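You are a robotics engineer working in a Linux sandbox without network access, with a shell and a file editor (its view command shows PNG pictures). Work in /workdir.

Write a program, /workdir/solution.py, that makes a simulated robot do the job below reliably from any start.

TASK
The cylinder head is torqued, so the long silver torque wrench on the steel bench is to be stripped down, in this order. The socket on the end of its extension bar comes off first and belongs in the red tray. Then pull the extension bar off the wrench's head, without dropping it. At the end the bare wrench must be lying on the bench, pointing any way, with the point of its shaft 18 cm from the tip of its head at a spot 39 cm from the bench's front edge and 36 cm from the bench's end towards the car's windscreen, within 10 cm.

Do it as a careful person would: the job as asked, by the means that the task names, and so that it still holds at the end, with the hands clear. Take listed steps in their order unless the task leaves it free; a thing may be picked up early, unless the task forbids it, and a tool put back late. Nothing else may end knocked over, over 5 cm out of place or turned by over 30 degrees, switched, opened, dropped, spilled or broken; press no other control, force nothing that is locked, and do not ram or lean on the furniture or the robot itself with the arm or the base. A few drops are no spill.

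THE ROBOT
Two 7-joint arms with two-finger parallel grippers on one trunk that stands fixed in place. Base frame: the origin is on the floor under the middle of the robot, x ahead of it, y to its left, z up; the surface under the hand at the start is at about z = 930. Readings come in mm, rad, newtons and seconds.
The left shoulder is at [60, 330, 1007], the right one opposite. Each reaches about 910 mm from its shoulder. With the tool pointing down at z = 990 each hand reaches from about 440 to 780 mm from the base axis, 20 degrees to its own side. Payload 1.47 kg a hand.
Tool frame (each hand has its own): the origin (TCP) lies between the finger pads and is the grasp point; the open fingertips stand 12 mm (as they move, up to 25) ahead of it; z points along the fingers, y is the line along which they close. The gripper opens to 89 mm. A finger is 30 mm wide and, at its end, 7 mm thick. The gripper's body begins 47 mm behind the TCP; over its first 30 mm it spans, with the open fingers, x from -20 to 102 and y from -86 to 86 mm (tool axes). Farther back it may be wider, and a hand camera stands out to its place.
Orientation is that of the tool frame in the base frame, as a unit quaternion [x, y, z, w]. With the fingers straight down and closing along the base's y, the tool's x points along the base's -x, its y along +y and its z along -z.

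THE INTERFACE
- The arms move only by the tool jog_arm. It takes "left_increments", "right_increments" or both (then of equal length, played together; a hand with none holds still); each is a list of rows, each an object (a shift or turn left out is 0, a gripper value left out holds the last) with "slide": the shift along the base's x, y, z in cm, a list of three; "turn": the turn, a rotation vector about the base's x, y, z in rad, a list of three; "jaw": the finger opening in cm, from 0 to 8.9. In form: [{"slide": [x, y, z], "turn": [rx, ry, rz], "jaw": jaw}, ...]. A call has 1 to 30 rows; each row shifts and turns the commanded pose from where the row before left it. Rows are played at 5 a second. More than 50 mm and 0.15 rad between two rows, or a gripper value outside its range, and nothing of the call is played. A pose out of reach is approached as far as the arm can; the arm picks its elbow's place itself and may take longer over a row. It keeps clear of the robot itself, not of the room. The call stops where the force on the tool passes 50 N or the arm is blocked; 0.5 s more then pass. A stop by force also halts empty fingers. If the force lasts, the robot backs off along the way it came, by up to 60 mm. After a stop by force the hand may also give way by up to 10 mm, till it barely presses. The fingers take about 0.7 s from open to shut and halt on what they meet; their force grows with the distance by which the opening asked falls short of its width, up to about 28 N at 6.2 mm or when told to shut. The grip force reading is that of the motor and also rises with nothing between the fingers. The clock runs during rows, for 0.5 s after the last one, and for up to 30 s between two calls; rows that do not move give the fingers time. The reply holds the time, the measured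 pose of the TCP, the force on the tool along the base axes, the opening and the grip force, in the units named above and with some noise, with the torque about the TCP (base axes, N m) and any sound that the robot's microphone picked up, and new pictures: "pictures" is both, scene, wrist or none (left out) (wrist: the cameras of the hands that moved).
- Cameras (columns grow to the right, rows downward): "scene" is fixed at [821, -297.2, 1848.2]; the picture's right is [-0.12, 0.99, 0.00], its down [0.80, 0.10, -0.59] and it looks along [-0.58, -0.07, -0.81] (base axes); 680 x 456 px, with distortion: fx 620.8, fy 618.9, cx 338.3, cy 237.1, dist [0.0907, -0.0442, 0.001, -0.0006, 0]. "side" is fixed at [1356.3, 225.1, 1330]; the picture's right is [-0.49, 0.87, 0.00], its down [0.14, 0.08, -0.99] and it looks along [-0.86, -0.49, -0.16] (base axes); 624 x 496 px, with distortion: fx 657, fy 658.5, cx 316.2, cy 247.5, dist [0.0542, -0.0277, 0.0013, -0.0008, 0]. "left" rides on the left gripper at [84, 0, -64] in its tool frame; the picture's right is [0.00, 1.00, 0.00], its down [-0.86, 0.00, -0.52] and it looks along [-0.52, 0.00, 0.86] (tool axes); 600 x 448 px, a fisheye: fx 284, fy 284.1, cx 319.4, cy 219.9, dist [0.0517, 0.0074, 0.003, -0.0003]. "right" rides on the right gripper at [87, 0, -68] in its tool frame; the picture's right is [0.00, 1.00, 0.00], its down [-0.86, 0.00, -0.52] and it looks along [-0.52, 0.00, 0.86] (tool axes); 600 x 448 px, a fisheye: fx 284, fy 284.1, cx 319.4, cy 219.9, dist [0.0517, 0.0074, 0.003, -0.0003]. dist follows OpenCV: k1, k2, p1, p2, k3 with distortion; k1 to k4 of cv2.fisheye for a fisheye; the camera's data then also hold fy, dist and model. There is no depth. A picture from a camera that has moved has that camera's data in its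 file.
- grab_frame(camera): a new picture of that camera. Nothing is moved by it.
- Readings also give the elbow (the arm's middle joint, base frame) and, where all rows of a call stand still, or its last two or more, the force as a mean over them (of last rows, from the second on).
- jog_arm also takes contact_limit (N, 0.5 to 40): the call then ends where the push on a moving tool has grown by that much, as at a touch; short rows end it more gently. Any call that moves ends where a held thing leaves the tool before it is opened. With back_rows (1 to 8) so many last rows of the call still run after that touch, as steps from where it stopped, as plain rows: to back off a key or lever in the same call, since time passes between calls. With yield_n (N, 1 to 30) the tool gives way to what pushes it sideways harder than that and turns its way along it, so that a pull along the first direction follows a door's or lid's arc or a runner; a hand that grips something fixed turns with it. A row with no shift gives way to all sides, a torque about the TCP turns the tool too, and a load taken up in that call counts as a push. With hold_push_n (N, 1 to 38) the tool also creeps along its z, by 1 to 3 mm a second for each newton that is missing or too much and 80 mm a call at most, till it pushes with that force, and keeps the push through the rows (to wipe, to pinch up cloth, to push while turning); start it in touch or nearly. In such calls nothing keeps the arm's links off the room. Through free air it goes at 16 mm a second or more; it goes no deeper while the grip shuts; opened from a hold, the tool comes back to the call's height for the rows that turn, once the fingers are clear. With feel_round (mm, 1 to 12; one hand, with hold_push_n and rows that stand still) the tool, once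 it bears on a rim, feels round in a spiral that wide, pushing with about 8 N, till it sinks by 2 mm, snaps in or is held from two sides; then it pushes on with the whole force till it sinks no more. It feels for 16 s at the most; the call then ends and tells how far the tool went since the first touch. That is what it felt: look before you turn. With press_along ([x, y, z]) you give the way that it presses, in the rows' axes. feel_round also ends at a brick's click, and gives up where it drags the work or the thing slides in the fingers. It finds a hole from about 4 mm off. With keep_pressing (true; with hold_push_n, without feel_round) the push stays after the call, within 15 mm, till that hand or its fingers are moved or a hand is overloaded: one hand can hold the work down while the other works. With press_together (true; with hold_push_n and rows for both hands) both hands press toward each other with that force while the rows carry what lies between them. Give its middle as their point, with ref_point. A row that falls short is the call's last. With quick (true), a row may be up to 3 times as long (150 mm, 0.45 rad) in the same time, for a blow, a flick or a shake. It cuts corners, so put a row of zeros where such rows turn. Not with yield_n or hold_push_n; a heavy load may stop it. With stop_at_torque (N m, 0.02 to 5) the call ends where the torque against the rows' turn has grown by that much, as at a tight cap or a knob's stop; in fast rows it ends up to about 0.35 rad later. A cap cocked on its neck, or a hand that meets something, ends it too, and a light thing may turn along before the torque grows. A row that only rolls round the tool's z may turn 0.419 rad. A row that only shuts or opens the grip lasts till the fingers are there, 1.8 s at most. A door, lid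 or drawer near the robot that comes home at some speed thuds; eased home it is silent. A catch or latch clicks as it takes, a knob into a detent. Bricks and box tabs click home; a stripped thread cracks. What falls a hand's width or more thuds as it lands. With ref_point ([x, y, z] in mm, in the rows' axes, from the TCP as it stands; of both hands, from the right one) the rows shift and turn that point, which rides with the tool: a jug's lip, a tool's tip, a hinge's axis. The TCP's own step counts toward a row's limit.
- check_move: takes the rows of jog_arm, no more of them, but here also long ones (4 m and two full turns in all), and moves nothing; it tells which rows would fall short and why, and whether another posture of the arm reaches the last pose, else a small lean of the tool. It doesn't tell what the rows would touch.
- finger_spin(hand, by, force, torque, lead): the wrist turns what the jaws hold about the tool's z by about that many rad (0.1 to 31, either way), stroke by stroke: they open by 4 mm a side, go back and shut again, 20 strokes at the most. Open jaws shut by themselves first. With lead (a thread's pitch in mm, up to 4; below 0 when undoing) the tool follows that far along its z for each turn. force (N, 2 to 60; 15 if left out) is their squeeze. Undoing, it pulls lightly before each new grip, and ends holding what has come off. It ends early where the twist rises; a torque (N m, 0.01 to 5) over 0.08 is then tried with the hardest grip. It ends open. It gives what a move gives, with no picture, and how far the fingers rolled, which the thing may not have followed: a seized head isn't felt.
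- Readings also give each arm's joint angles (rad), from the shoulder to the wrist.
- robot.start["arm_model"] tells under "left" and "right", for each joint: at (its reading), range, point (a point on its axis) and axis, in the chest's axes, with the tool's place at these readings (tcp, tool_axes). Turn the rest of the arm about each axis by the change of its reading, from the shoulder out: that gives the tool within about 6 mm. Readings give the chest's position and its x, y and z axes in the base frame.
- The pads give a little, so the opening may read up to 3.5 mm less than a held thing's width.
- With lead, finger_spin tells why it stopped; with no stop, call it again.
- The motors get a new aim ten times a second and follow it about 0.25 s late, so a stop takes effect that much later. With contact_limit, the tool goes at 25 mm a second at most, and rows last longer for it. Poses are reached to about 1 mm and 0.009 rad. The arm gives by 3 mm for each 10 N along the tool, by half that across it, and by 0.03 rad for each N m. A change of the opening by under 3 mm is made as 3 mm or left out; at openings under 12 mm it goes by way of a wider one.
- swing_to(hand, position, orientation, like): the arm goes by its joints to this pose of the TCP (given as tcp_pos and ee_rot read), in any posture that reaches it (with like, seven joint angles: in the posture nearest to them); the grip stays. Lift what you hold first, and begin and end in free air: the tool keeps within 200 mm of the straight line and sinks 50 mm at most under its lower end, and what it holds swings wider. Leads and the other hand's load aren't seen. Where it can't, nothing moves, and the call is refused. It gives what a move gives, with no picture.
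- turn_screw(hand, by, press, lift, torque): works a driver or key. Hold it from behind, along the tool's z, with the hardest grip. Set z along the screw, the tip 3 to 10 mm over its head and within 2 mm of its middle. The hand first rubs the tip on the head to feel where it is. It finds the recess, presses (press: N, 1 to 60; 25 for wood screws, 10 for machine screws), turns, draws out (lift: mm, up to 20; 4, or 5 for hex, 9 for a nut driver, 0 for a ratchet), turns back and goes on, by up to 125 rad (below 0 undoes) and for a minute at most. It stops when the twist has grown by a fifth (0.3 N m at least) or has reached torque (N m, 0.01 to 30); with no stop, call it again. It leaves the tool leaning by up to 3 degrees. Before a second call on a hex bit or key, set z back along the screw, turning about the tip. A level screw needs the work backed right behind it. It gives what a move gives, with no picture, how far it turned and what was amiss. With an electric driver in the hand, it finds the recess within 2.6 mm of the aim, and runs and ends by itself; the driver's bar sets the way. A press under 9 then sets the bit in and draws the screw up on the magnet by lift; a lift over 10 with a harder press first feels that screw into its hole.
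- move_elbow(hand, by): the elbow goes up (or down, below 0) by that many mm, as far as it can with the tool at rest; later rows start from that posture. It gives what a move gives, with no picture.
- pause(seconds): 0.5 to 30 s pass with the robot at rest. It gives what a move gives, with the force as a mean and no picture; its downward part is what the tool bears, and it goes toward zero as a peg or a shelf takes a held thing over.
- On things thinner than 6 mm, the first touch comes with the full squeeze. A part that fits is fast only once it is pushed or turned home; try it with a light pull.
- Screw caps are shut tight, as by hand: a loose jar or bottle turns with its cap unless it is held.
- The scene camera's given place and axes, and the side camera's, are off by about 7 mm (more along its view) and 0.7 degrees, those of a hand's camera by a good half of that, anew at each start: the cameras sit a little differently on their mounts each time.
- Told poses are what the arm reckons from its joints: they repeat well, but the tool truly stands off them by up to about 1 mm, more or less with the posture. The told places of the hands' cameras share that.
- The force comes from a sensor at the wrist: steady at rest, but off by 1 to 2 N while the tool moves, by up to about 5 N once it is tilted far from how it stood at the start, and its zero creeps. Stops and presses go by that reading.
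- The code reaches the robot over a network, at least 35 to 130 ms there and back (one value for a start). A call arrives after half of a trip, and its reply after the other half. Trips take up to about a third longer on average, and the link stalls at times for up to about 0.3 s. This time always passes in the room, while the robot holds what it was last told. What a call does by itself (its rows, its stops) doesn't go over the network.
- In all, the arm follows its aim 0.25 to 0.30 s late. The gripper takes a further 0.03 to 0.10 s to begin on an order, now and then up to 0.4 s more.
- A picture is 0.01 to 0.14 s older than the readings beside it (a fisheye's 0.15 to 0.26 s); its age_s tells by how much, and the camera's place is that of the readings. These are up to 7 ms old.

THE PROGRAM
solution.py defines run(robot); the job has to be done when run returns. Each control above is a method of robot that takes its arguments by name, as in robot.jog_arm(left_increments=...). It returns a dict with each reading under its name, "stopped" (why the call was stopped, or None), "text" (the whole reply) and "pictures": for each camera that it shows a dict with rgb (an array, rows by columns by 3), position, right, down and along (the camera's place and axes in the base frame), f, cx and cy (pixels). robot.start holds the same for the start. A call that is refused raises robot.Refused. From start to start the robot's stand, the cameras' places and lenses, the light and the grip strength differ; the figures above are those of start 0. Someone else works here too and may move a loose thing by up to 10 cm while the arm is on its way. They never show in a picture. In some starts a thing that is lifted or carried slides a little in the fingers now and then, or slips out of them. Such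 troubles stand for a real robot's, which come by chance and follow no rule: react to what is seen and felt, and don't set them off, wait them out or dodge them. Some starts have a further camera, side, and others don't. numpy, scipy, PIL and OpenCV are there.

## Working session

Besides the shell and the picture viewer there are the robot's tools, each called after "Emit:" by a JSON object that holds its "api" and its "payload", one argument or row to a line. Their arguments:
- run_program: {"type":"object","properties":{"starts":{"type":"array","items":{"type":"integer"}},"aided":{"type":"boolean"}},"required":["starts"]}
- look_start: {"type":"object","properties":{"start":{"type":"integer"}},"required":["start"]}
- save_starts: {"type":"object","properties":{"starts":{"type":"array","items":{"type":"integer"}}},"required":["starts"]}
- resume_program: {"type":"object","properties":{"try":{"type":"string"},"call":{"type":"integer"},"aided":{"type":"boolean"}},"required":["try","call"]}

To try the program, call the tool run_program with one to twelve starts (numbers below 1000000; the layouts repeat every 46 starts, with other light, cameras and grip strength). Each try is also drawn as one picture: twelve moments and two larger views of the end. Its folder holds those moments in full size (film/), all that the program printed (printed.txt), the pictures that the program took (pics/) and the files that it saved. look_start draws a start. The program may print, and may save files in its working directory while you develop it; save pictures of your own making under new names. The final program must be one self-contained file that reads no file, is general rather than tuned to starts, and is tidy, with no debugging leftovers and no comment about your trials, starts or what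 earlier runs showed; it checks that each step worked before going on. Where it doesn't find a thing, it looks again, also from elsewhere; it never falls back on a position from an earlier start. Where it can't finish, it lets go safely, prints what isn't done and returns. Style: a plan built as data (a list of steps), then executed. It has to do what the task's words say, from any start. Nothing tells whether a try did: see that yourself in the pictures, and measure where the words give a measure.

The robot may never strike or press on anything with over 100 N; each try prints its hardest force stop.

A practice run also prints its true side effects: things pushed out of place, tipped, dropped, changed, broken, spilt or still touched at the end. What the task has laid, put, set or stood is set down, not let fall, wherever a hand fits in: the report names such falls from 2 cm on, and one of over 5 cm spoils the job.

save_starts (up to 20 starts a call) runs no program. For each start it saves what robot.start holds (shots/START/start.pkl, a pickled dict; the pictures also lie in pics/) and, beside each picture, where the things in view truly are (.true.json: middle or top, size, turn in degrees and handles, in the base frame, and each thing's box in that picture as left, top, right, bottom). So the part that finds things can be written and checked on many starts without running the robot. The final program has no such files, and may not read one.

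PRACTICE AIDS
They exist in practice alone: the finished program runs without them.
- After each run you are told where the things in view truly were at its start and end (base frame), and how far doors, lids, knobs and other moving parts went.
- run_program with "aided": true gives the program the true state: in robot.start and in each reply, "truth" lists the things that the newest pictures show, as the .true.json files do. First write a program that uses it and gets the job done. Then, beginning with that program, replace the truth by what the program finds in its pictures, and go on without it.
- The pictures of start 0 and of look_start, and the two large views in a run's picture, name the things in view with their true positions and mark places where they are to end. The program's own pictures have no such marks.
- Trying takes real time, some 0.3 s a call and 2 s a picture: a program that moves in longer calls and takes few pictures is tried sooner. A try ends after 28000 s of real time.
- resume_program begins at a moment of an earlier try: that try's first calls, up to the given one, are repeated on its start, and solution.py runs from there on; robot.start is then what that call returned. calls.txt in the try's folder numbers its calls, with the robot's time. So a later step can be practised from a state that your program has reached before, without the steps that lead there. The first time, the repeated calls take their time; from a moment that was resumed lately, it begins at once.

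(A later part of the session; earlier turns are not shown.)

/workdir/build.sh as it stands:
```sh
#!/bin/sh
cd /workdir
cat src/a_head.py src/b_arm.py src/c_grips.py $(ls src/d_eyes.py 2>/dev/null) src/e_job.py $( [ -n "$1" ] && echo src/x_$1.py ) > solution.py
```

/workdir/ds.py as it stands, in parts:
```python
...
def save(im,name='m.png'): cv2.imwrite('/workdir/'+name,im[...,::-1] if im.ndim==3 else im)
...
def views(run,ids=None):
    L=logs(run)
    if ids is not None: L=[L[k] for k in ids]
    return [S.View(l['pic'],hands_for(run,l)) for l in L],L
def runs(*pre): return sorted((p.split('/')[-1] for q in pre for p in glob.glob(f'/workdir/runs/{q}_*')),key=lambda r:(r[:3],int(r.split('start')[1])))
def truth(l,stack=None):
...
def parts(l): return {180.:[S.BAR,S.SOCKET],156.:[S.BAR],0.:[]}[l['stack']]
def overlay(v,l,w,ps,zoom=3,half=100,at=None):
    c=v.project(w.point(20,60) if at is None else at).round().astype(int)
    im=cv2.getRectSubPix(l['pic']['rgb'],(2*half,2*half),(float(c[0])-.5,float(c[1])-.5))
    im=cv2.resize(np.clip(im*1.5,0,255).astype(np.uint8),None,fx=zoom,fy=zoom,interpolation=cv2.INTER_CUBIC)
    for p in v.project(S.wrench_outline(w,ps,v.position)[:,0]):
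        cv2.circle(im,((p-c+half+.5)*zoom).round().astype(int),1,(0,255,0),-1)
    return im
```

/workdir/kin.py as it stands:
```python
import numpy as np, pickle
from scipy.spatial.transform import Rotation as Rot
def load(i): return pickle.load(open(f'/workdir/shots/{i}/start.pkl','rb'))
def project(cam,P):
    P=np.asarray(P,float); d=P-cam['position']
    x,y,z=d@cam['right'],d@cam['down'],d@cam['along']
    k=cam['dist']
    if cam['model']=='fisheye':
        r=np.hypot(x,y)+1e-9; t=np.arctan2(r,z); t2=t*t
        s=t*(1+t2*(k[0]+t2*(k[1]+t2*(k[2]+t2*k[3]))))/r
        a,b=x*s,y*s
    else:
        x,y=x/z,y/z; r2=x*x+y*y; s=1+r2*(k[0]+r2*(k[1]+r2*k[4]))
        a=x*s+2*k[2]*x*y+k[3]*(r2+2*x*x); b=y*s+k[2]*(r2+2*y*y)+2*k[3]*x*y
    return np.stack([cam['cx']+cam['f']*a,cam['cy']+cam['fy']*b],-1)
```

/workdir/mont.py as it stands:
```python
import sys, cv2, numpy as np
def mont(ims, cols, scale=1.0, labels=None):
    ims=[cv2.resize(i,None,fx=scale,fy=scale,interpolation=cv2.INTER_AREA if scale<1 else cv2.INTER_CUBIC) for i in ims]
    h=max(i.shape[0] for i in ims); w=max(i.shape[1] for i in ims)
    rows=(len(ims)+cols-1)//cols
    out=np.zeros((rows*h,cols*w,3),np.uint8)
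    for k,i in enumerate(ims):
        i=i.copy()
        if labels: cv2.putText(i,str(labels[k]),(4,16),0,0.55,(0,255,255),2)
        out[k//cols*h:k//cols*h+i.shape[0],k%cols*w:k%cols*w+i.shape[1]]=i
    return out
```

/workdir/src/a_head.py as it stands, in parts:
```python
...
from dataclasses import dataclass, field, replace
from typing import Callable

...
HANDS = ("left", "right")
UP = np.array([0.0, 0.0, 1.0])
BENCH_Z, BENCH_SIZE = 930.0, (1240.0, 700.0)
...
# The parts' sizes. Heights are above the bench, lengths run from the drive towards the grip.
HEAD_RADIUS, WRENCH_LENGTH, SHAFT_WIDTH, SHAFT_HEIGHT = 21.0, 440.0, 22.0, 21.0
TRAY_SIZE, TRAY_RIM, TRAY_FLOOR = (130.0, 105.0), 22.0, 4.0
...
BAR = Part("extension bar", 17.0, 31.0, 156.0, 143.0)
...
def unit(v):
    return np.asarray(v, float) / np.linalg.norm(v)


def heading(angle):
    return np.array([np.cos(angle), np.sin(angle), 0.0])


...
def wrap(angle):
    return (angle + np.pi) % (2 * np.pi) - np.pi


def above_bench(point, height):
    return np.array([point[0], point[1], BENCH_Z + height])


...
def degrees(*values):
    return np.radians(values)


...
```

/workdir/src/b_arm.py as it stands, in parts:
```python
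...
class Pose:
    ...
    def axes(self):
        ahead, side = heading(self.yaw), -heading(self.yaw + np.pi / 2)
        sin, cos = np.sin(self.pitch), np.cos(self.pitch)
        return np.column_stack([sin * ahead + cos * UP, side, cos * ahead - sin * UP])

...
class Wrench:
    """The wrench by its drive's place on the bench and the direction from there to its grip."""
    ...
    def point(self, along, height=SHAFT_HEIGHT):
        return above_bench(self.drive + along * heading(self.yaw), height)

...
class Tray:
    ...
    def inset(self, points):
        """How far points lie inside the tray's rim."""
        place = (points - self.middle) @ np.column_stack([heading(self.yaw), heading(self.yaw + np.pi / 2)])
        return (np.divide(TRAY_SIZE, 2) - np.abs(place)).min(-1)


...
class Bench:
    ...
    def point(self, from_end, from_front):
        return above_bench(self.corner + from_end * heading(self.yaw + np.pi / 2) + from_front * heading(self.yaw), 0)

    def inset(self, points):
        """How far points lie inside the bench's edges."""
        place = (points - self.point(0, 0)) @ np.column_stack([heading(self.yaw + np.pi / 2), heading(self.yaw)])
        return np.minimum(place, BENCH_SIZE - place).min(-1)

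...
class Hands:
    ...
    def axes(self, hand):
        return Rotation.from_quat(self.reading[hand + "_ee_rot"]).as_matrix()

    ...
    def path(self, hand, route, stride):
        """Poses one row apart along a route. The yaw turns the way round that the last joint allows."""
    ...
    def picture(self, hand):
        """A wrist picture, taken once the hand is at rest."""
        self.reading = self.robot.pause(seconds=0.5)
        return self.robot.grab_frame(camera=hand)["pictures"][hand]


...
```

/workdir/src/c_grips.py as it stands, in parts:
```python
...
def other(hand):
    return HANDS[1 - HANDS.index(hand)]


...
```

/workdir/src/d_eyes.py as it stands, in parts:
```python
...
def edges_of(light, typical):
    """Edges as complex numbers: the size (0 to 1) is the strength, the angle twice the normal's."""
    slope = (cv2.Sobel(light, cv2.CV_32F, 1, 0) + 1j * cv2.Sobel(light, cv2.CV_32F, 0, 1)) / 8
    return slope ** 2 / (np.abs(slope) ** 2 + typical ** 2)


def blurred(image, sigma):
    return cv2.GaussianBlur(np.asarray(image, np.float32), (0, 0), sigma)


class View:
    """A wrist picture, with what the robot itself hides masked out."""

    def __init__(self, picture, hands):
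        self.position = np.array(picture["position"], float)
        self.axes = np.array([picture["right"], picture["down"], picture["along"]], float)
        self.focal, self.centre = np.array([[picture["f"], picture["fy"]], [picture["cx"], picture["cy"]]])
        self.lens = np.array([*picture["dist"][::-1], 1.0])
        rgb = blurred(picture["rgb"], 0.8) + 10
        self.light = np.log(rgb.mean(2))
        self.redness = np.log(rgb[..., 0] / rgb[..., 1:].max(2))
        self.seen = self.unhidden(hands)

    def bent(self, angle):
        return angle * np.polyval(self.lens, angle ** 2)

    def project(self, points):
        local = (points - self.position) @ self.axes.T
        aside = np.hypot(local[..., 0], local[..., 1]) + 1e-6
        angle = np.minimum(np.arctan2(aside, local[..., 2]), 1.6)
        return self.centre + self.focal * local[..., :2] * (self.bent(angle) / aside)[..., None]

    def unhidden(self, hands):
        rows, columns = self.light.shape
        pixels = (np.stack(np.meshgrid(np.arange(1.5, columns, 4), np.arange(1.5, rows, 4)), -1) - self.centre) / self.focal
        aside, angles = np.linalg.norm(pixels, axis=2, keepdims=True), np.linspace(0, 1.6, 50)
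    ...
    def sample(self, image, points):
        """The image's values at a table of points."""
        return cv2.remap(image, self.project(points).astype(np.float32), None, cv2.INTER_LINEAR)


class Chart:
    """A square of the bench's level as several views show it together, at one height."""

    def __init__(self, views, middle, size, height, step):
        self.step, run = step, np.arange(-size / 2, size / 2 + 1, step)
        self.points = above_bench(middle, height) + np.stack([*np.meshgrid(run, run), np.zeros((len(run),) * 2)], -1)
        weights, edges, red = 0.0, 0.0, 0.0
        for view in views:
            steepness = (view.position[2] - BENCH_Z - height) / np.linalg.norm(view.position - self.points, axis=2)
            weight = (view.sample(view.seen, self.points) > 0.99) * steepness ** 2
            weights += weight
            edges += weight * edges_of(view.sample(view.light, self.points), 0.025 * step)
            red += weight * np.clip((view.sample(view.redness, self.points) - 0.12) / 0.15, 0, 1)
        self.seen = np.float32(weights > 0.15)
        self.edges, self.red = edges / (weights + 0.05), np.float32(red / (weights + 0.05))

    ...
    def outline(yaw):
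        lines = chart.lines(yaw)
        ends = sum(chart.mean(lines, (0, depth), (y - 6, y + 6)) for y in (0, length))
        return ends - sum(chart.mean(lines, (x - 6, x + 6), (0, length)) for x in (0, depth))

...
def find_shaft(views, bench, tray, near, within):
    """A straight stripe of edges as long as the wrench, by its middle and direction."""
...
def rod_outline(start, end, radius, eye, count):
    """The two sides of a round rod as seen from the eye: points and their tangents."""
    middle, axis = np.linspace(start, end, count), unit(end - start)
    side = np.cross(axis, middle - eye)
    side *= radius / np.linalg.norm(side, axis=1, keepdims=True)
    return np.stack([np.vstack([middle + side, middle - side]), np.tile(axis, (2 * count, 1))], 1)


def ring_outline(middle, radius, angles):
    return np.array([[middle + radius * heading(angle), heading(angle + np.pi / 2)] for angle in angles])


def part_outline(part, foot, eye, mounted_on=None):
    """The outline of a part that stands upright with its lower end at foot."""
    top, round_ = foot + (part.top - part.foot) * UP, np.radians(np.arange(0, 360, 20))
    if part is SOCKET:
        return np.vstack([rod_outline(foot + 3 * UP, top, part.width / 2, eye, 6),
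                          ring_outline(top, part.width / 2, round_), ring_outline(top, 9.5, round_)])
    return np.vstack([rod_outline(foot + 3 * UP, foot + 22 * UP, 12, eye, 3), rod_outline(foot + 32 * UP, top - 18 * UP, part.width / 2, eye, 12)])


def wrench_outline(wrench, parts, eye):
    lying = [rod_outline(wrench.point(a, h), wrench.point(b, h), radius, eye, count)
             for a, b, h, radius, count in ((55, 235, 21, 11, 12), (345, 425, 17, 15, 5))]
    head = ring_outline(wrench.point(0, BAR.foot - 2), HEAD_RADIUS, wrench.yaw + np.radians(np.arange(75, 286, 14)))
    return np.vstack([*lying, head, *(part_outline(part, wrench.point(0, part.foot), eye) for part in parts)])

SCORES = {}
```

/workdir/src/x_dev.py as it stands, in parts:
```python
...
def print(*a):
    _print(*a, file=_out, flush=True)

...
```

View /workdir/m.png

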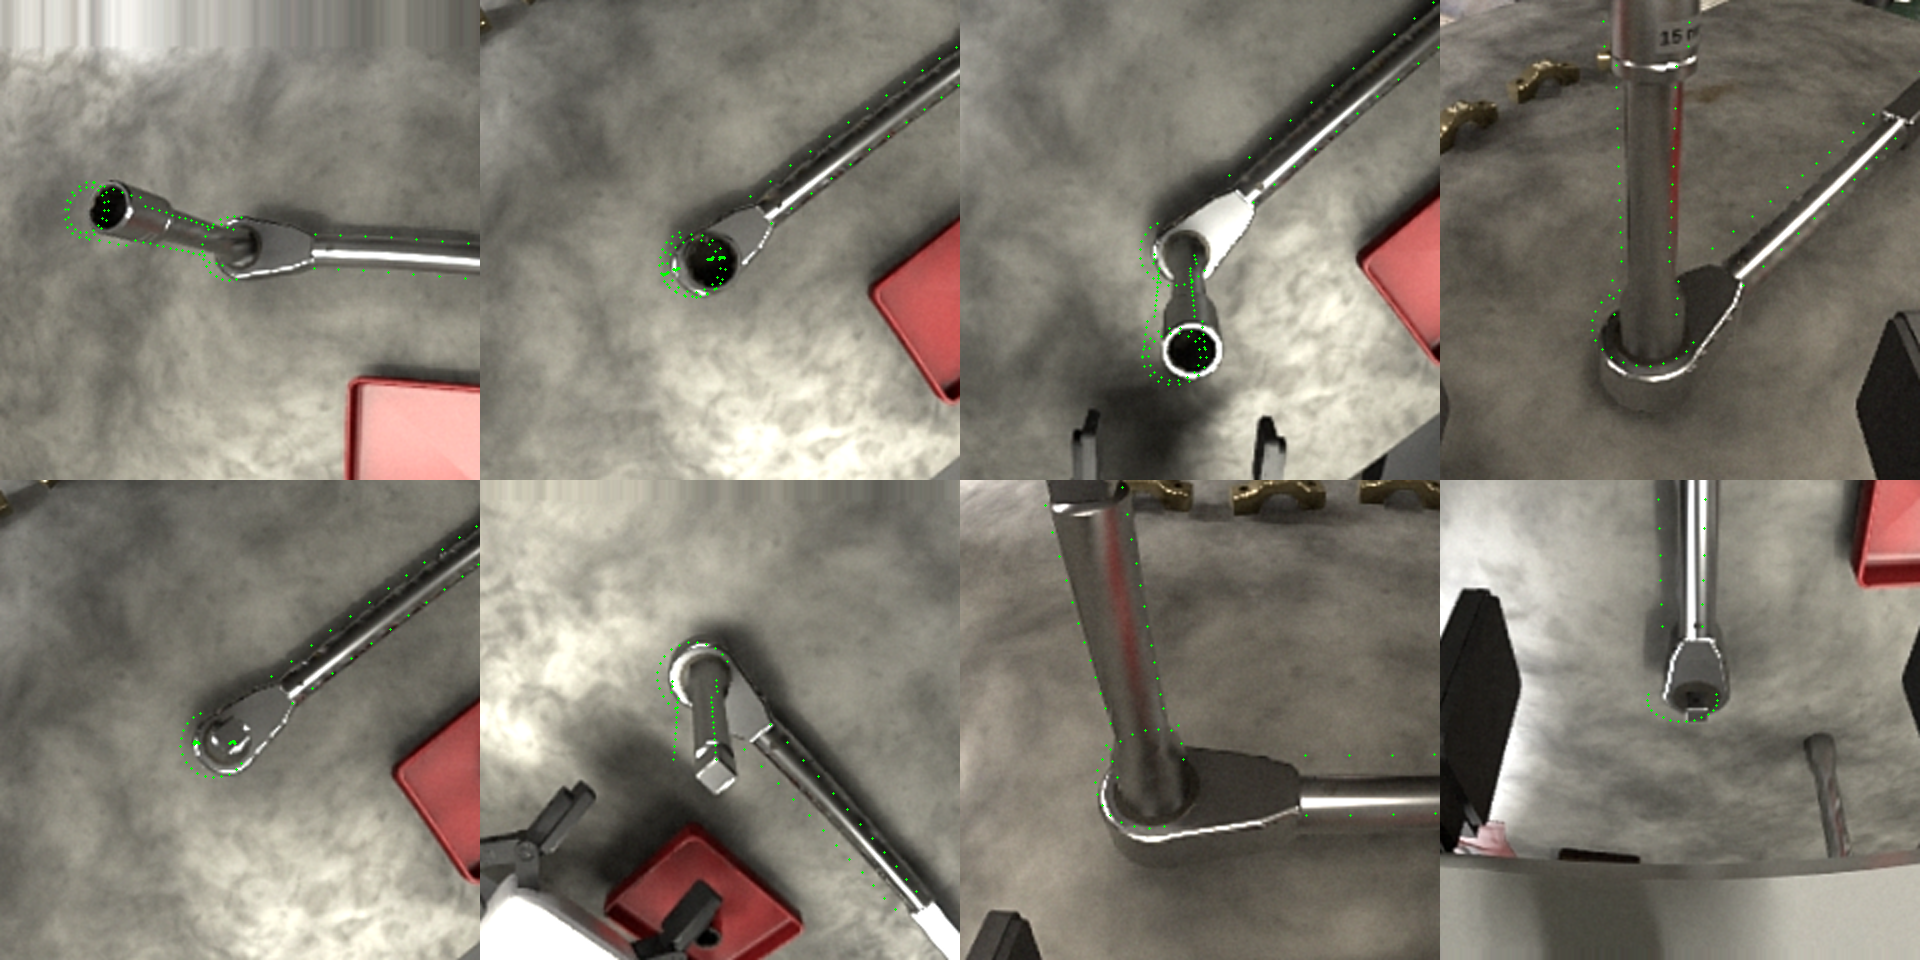

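```bash
cd /workdir && python - <<'E'
p='src/d_eyes.py'
s=open(p).read()
s=s.replace('''    def __init__(self, picture, hands):
        self.position = np.array(picture["position"], float)
        self.axes = np.array([picture["right"], picture["down"], picture["along"]], float)
''','''    def __init__(self, picture, hand, hands):
        self.hand = hand
        self.told = np.array([picture[key] for key in ("position", "right", "down", "along")], float)
        self.remount(np.zeros(6))
''')
s=s.replace('''        self.seen = self.unhidden(hands)

''','''        self.seen = self.unhidden(hands)
        self.edges = edges_of(self.light, FINE)

    def remount(self, error):
        """Allow for the camera's shift and turn on its mount, given in its own axes."""
        self.position = self.told[0] + error[:3] @ self.told[1:]
        self.axes = Rotation.from_rotvec(error[3:]).as_matrix() @ self.told[1:]

    def on_bench(self, rays):
        """Where rays, given in the camera's axes, meet the bench."""
        rays = rays @ self.axes
        return self.position + rays * (BENCH_Z - self.position[2]) / rays[:, 2:]

''')
s=s.replace('''class Chart:
''','''def level_grid(middle, size, height, step):
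    run = np.arange(-size / 2, size / 2 + 1, step)
    return above_bench(middle, height) + np.stack([*np.meshgrid(run, run), np.zeros((len(run),) * 2)], -1)


def mount_errors(views, bench, middle):
    """How each hand's camera sits on its mount: so that all views agree on the bench's mottling."""
    step, sheets, matches = 2.0, [], []
    points = level_grid(middle, 900, 0, step)
    for view in views:
        light = view.sample(view.light, points)
        detail = blurred(light, 1.2) - blurred(light, 6)
        sheet = np.uint8(np.clip(128 + 40 * detail / np.sqrt(blurred(detail ** 2, 8) + 1e-5), 0, 255))
        steep = np.linalg.norm(points - view.position, axis=2) < 1.6 * (view.position[2] - BENCH_Z)
        usable = (view.sample(view.seen, points) > 0.99) & steep & (bench.inset(points) > 0) & (blurred(detail ** 2, 3) < 0.01)
        sheets.append((view, sheet, cv2.erode(np.uint8(usable), np.ones((21, 21)), borderValue=0)))
    for (a, sheet_a, usable_a), (b, sheet_b, usable_b) in combinations(sheets, 2):
        here = 16 * np.argwhere((usable_a & usable_b)[::16, ::16])[:, ::-1].astype(np.float32)
        if len(here):
            there = cv2.calcOpticalFlowPyrLK(sheet_a, sheet_b, here, None, winSize=(31, 31), maxLevel=2)[0]
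            back = cv2.calcOpticalFlowPyrLK(sheet_b, sheet_a, there, None, winSize=(31, 31), maxLevel=2)[0]
            sure = (np.linalg.norm(back - here, axis=1) < 0.5) & (np.linalg.norm(there - here, axis=1) < 15)
            matches.append([(view, (points[0, 0] + step * np.pad(place[sure], ((0, 0), (0, 1))) - view.position) @ view.axes.T)
                            for view, place in ((a, here), (b, there))])
    usual = np.array([3.0] * 3 + [0.007] * 3)

    def mismatch(errors):
        for view in views:
            view.remount(usual * errors.reshape(2, 6)[HANDS.index(view.hand)])
        gaps = [(a.on_bench(rays_a) - b.on_bench(rays_b))[:, :2].ravel() for (a, rays_a), (b, rays_b) in matches]
        return np.concatenate([*gaps, 0.5 * errors])

    fit = optimize.least_squares(mismatch, np.zeros(12), loss="soft_l1")
    fit = optimize.least_squares(mismatch, fit.x, loss="cauchy")
    SCORES['cal'] = (len(fit.fun) // 2, float(np.median(np.abs(mismatch(np.zeros(12))))), float(np.median(np.abs(mismatch(fit.x)))))
    return dict(zip(HANDS, usual * fit.x.reshape(2, 6)))


class Chart:
''')
s=s.replace('''        self.step, run = step, np.arange(-size / 2, size / 2 + 1, step)
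        self.points = above_bench(middle, height) + np.stack([*np.meshgrid(run, run), np.zeros((len(run),) * 2)], -1)
''','''        self.step, self.points = step, level_grid(middle, size, height, step)
''')
s=s.replace("SCORES = {}","SCORES = {}\nFINE = 0.1")
open(p,'w').write(s)
p='src/a_head.py'
s=open(p).read().replace("from typing import","from itertools import combinations\nfrom typing import")
open(p,'w').write(s)
p='ds.py'
s=open(p).read().replace("S.View(l['pic'],hands_for","S.View(l['pic'],l['hand'],hands_for")
open(p,'w').write(s)
E
./build.sh; cat > t_cal.py <<'E'
from ds import *
import time,sys
np.set_printoptions(precision=1,suppress=True,linewidth=200)
ims=[]
for r in runs(*sys.argv[1:]):
    V,L=views(r,list(range(10))+[15,16,17]); B,T,W=truth(L[-1]); t=time.time()
    e=S.mount_errors(V[:9],B,W.point(100)); t=time.time()-t; sc=S.SCORES['cal']
    h=V[6].hand
    e2=S.mount_errors(V[:6]+V[10:],B,W.point(100))
    f=lambda e:np.r_[e[:3],np.degrees(e[3:])]
    print(r,round(t,1),np.round(sc,2),h,f(e[h]),f(e2[h]),'other',f(e[S.other(h)]))
    for v in V: v.remount(e[v.hand])
    ims.append(overlay(V[9],L[9],truth(L[9])[2],parts(L[9]),3,60,W.point(0,120)))
save(mont(ims,5))
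E
python t_cal.py 007 008
```

```text
007_start0 0.7 [1458.     4.7    0.4] right [ 2.4  2.2 -0.9  0.5  0.5 -0.1] [ 2.3  2.1 -1.   0.5  0.5 -0.1] other [ -2.7   2.9 -14.2   0.4  -0.2   0.3]
007_start1 0.5 [1521.     4.2    0.3] left [ 1.1  6.5 -9.9 -0.1  0.   0. ] [  1.    6.9 -10.   -0.2   0.    0. ] other [ 3.7 -0.6  1.8  0.3 -0.1 -0.2]
007_start2 0.6 [2164.     1.8    0.4] left [ 2.   1.2  2.1 -0.2  0.1 -0.4] [ 2.4  1.2  2.1 -0.2  0.1 -0.4] other [ 1.1  2.9  3.5 -0.3  0.3  0.1]
008_start3 0.5 [1421.     5.9    0.4] right [-6.   1.  -5.1  0.3  0.3 -0.1] [-5.8  1.4 -5.   0.3  0.3 -0.1] other [-0.7 -4.6  5.1  0.1  0.2  0.1]
008_start4 0.5 [1597.     1.5    0.3] left [ 0.1 -2.   1.7  0.1  0.1 -0.3] [ 0.1 -2.   1.7  0.1  0.1 -0.2] other [ 2.   1.1 -1.3  0.2  0.4  0.6]
008_start5 0.5 [2074.     2.6    0.4] left [ 1.1  1.1 -1.8 -0.1 -0.3 -0.4] [ 1.2  0.6 -2.1 -0.1 -0.3 -0.4] other [ 4.2 -1.2 -3.   0.2 -0.2  0.3]
008_start6 0.5 [1480.     6.1    0.3] right [ 3.3  2.2  4.9  0.8  0.1 -0.1] [ 3.2  2.2  5.3  0.9  0.  -0.1] other [ 1.4 -0.7 -2.9 -0.3 -0.3  0.4]
008_start7 0.6 [1499.     4.9    0.4] left [ 2.1  3.1  9.   0.4 -0.1  0. ] [ 2.5  3.6  9.2  0.3 -0.1  0. ] other [-0.5 -2.2  2.4  0.6 -0.7  0.2]
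008_start8 0.6 [2171.     3.3    0.5] left [ 0.1 -3.1  5.9  0.4 -0.1 -0.3] [ 0.2 -3.6  5.7  0.4 -0.1 -0.3] other [ 2.   3.1 -7.9 -0.3 -0.1  0.1]
008_start9 0.5 [1493.     3.1    0.4] right [ 0.9 -0.1  3.6  0.3  0.6  0.2] [ 0.8 -0.3  3.7  0.3  0.6  0.2] other [-1.1  4.3  7.2 -0.3 -0.1  0.2]
008_start10 0.5 [1493.     4.3    0.3] left [ 3.8 -4.1  0.3  0.1 -0.1 -0.1] [ 3.9 -4.   0.4  0.1 -0.2 -0.1] other [-0.1  1.8  0.7 -0.1  0.4 -0.3]
008_start11 0.5 [2039.     5.2    0.4] left [ 3.9  3.  -2.6  0.4  0.1 -0.5] [ 3.9  2.9 -2.7  0.4  0.1 -0.5] other [ 3.   2.6 -9.  -0.2  0.3 -0.6]
008_start12 0.6 [1493.     1.9    0.3] right [-1.4  0.1  1.9  0.1 -0.3 -0. ] [-1.3  0.   1.9  0.1 -0.3 -0. ] other [ 2.4  1.9 -1.7  0.5  0.1  0.4]
008_start13 0.5 [1568.     1.3    0.3] left [0.4 0.  0.1 0.1 0.1 0.3] [ 0.4 -0.1  0.1  0.1  0.1  0.4] other [ 8.4  0.  -5.5  0.2  0.   0. ]
008_start14 0.6 [2091.     3.1    0.4] left [-1.   4.8 -2.7  0.1  0.2  0.5] [-1.1  4.6 -2.8  0.1  0.2  0.5] other [ 3.5 -3.4  1.   0.6  0.2 -0.1]
```

View /workdir/m.png

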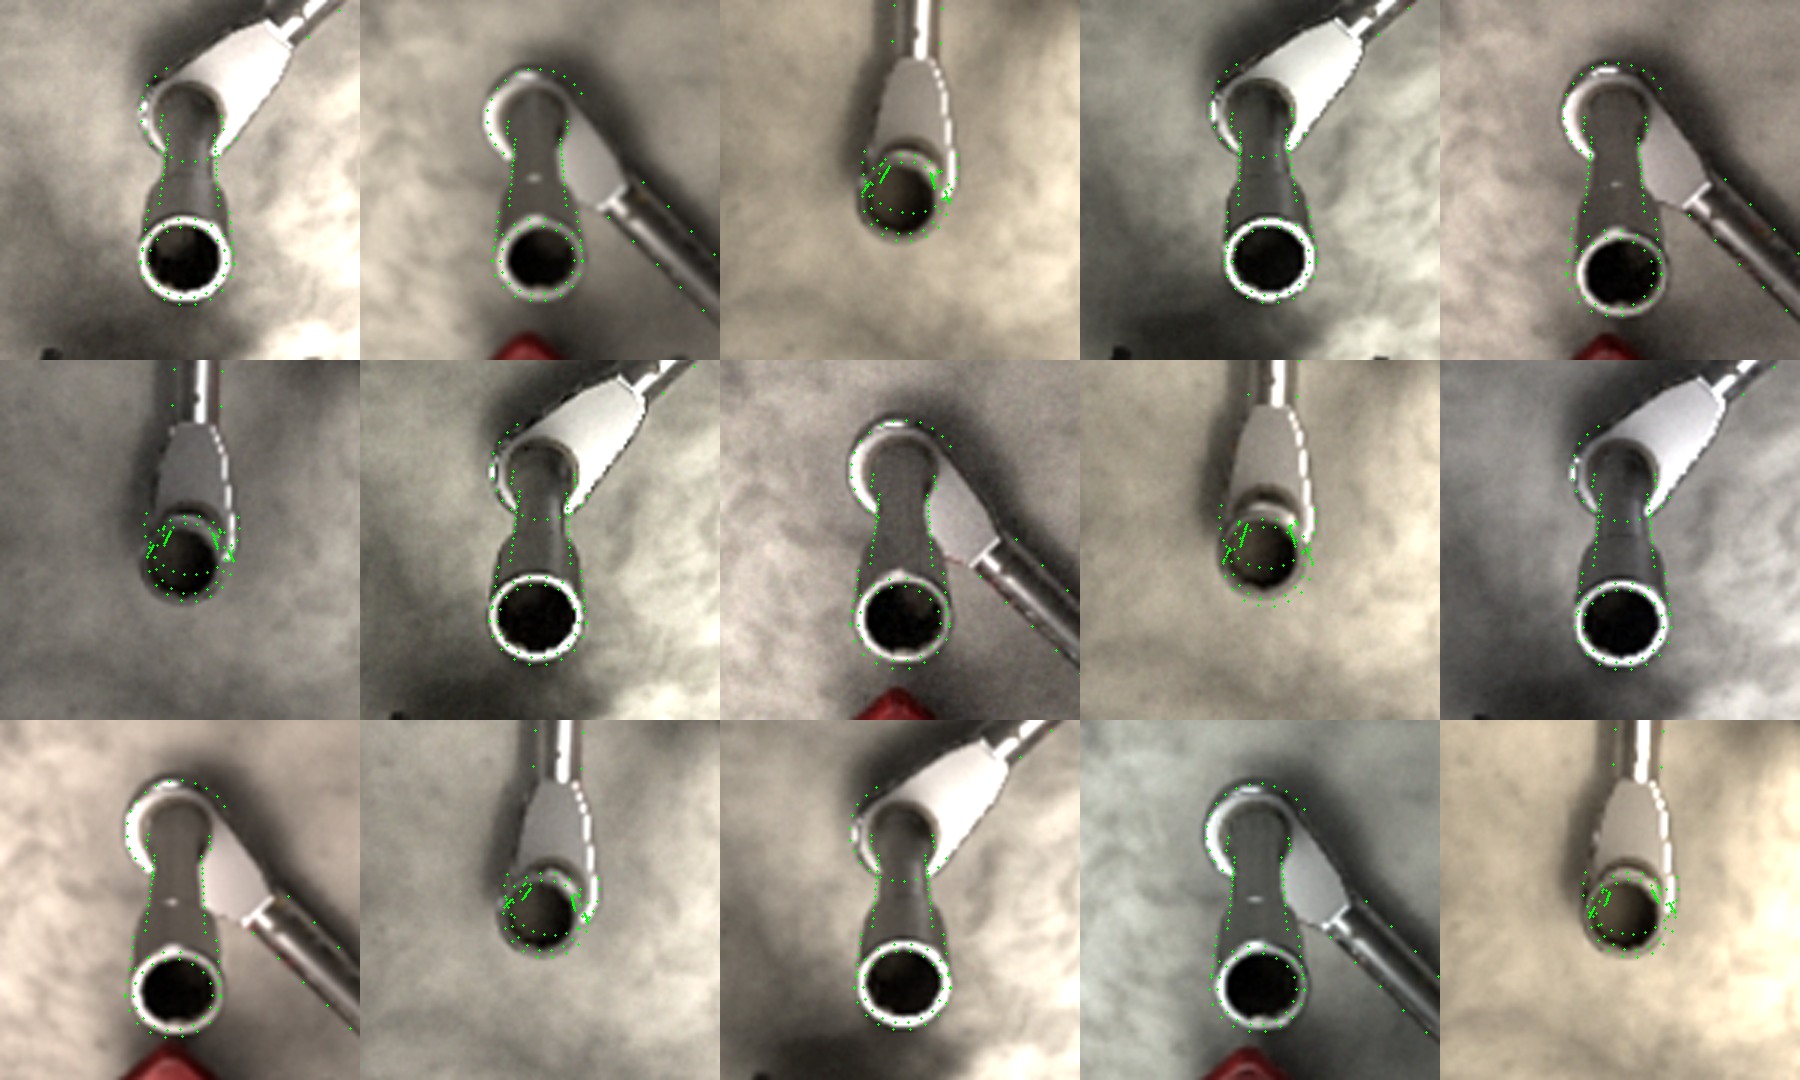

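```bash
cd /workdir && cat >> ds.py <<'E'
import os
def calibrated(run,ids=None):
    f=f'/workdir/runs/{run}/cal.pkl'
    if not os.path.exists(f):
        V,L=views(run,range(9)); B,T,W=truth(L[-1]); pickle.dump(S.mount_errors(V,B,W.point(100)),open(f,'wb'))
    e=pickle.load(open(f,'rb')); V,L=views(run,ids)
    for v in V: v.remount(e[v.hand])
    return V,L
E
python - <<'E'
from ds import *
rows=[]
for h,ids,in ((31,[25]),(21,[25]),(31,[16,17])):
    acc=0;n=0
    for r in runs('008'):
        V,L=calibrated(r,ids)
        for v,l in zip(V,L):
            W=truth(l)[2]
            a,c=np.meshgrid(np.arange(-40,460,.27),np.arange(-35,35,.27))
            P=W.point(0,h)+a[...,None]*S.heading(W.yaw)+c[...,None]*S.heading(W.yaw+np.pi/2)
            s=v.sample(v.seen,P); li=v.sample(v.light,P)
            g=np.hypot(*np.gradient(li))
            acc=acc+s*np.stack([li-np.median(li[s>0]),g]); n=n+s
    m=acc/(n+1e-3)
    for im in (np.clip(128+m[0]*130,0,255),np.clip(m[1]*3500,0,255)):
        im=np.repeat(im.astype(np.uint8)[...,None],3,2).copy()
        for x in range(-20,460,20): cv2.putText(im,str(x),(int((x+40)/.27)-8,12),0,.4,(255,255,0)); cv2.line(im,(int((x+40)/.27),14),(int((x+40)/.27),30),(255,255,0))
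        for y in range(-30,31,10): cv2.line(im,(0,int((y+35)/.27)),(20,int((y+35)/.27)),(255,255,0))
        rows.append(im)
save(np.vstack(rows[:4]+rows[5:]))
E
```

```text
(no output)
```

View /workdir/m.png

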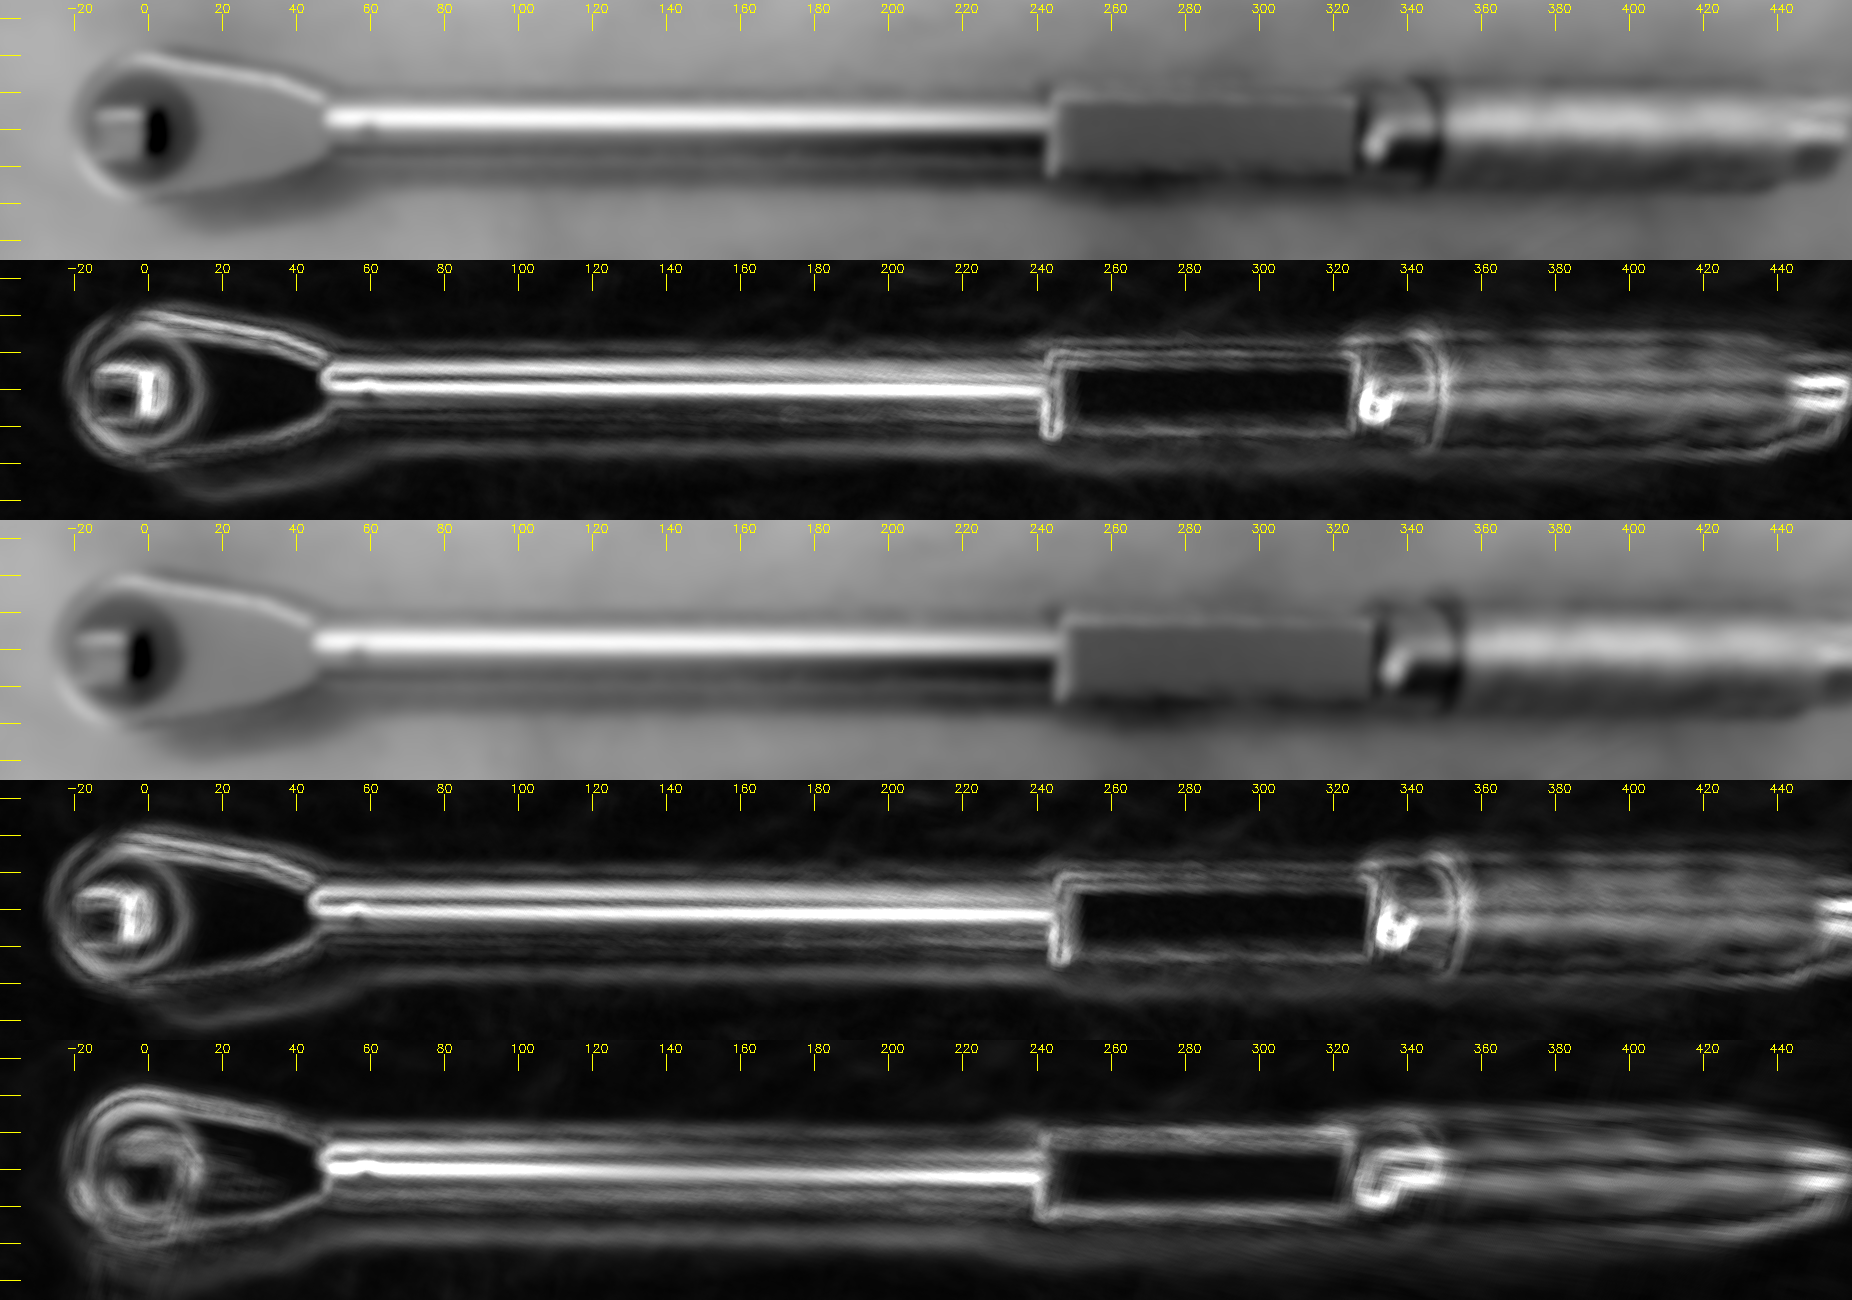

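```bash
cd /workdir && python - <<'E'
p='src/d_eyes.py'
s=open(p).read()
a=s.index('def wrench_outline'); b=s.index('SCORES = {}')
s=s[:a]+'''def flat_outline(wrench):
    """The edges of the wrench's flat faces: the head with its neck, and the housing of the scale."""
    edges = [ring_outline(wrench.point(0, BAR.foot), 19, wrench.yaw + np.radians(np.arange(90, 271, 15)))]
    corners = [[(0, 19), (32, 13.5), (48, 8.5), (48, 0)], [(242, 0), (242, 10.5), (284, 10.5), (325, 10.5), (325, 0)]]
    for line in corners:
        for side in heading(wrench.yaw + np.pi / 2) * [[1], [-1]]:
            line_points = [wrench.point(along, BAR.foot) + across * side for along, across in line]
            for a, b in zip(line_points, line_points[1:]):
                count = 2 + int(np.linalg.norm(b - a) / 20)
                edges.append([[a + (b - a) * (k + 0.5) / count, unit(b - a)] for k in range(count)])
    return np.vstack(edges)


def wrench_outline(wrench, parts, eye):
    rods = [rod_outline(wrench.point(55), wrench.point(235), SHAFT_WIDTH / 2, eye, 8),
            rod_outline(wrench.point(355, 17), wrench.point(435, 17), 15, eye, 4)]
    return np.vstack([*rods, flat_outline(wrench), *(part_outline(part, wrench.point(0, part.foot), eye) for part in parts)])


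def agreement(views, outline, pivot, moves, blur):
    """How well the views' edges follow an outline, for each move (x, y, turn about the pivot) of it."""
    total, count = 0.0, 0.0
    for view in views:
        points, tangents = outline(view.position).transpose(1, 0, 2)
        running = (view.project(points + tangents) - view.project(points)) @ [1, 1j]
        normal = -running ** 2 / (np.abs(running) ** 2 + 1e-9)
        spread = max(blur * view.focal[0] / np.linalg.norm(pivot - view.position), 0.3)
        layers = blurred(np.dstack([view.edges.real, view.edges.imag, np.ones_like(view.seen)]) * view.seen[..., None], spread)
        found = view.sample(layers, points + moves[:, None] * [1, 1, 0] + moves[:, None, 2:] * np.cross(UP, points - pivot))
        weight = np.minimum(np.abs(running), 1.0)
        total += (found[..., 0] * normal.real + found[..., 1] * normal.imag) @ weight
        count += found[..., 2] @ weight + 0.15 * weight.sum()
    return total / count


def move_grid(yaw, along, across, turn):
    """Moves on a grid; each of its directions is given as (reach, step)."""
    along, across, turn = np.meshgrid(*(np.arange(-reach, reach + step / 2, step) for reach, step in (along, across, turn)))
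    return (along[..., None] * heading(yaw) + across[..., None] * heading(yaw + np.pi / 2) + turn[..., None] * UP).reshape(-1, 3)


def fit_wrench(views, wrench, parts, grids):
    """The wrench moved to where its outline fits best, and how well it fits."""
    for blur, *grid in grids:
        moves = move_grid(wrench.yaw, *grid)
        scores = agreement(views, lambda eye: wrench_outline(wrench, parts, eye), wrench.drive, moves, blur)
        move = moves[scores.argmax()]
        wrench = Wrench(wrench.drive + move * [1, 1, 0], wrench.yaw + move[2])
    return scores.max(), wrench


ROUGH = [(2.0, (90, 3), (21, 3), (0.07, 0.023))]
CLOSE = [(1.0, (6, 1.5), (6, 1.5), (0.03, 0.01)), (0.5, (1.5, 0.5), (1.5, 0.5), (0.01, 0.003))]


def find_wrench(views, bench, tray, parts, near, within):
    shaft = find_shaft(views, bench, tray, near, within)
    if shaft is None:
        return None
    middle, yaw = shaft
    guesses = [Wrench(above_bench(middle - (WRENCH_LENGTH / 2 + 10) * heading(way), 0), way) for way in (yaw, yaw + np.pi)]
    fits = [fit_wrench(views, guess, parts, ROUGH + CLOSE) for guess in guesses]
    SCORES['fits'] = sorted(round(f[0], 2) for f in fits)
    score, wrench = max(fits, key=lambda fit: fit[0])
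    return wrench if score > 0 else None

'''+s[b:]
s=s.replace("ring_outline(top, 9.5, round_)","ring_outline(top, 9.0, round_)")
open(p,'w').write(s)
p='src/a_head.py'
s=open(p).read().replace("21.0, 440.0, 22.0","21.0, 460.0, 22.0")
open(p,'w').write(s)
E
./build.sh; cat > t_fit.py <<'E'
from ds import *
import time,sys
np.set_printoptions(precision=1,suppress=True,linewidth=200)
def err(w,W):
    d=w.drive-W.drive; return np.array([d@S.heading(W.yaw),d@S.heading(W.yaw+np.pi/2),np.degrees(S.wrap(w.yaw-W.yaw))])
for r in runs(*sys.argv[1:]):
    V,L=calibrated(r); out=[]
    V0,_=views(r,range(6)); B,T,W=truth(L[5]); S.mount_errors(V0,B,W.point(100))
    sets=[(V0,L[5],450),(V[6:9],L[8],150),(V[9:10],L[9],150),(V[15:18],L[17],150),(V[18:19],L[18],150),(V[25:26],L[25],150)]+([(V[28:29],L[28],150)] if len(V)>28 else [])
    t=time.time()
    for vs,l,within in sets:
        B,T,W=truth(l)
        w=S.find_wrench(vs,B,T,parts(l),W.point(210)+[30,-20,0],within)
        out.append(f"{err(w,W)} {S.SCORES['shaft']:.2f} {S.SCORES['fits'][1]:.2f}/{S.SCORES['fits'][0]:.2f}")
    print(r[4:],round(time.time()-t),' | '.join(out))
E
python t_fit.py 007 008
```

```text
start0 5 [ 0.8  2.  -0. ] 0.67 0.34/0.13 | [ 0.4  1.5 -0. ] 0.74 0.37/0.22 | [374.7  -8.9 176. ] 0.25 0.21/0.11 | [ 0.9 -0.4  0.4] 0.78 0.31/0.24 | [ 0.8 -0.5  0.6] 0.91 0.45/0.35 | [ 0.9 -1.3  0.4] 0.63 0.30/0.23 | [-0.2 -1.3  0.5] 0.64 0.31/0.28
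start1 4 [ 2.2  1.4 -1.3] 0.73 0.24/0.12 | [0.8 0.3 1.4] 0.67 0.35/0.20 | [ 0.4  0.6 -0.4] 0.30 0.41/0.27 | [0.7 0.5 1.4] 0.69 0.25/0.21 | [ 2.2 -1.1  0. ] 0.88 0.31/0.20 | [483.2   8.2 179.9] 0.69 0.28/0.28 | [1.5 2.5 0.5] 0.62 0.27/0.27Traceback (most recent call last):
  File "/workdir/t_fit.py", line 9, in <module>
    sets=[(V0,L[5],450),(V[6:9],L[8],150),(V[9:10],L[9],150),(V[15:18],L[17],150),(V[18:19],L[18],150),(V[25:26],L[25],150)]+([(V[28:29],L[28],150)] if len(V)>28 else [])
                                                                                                                 ~^^^^
IndexError: list index out of range
```

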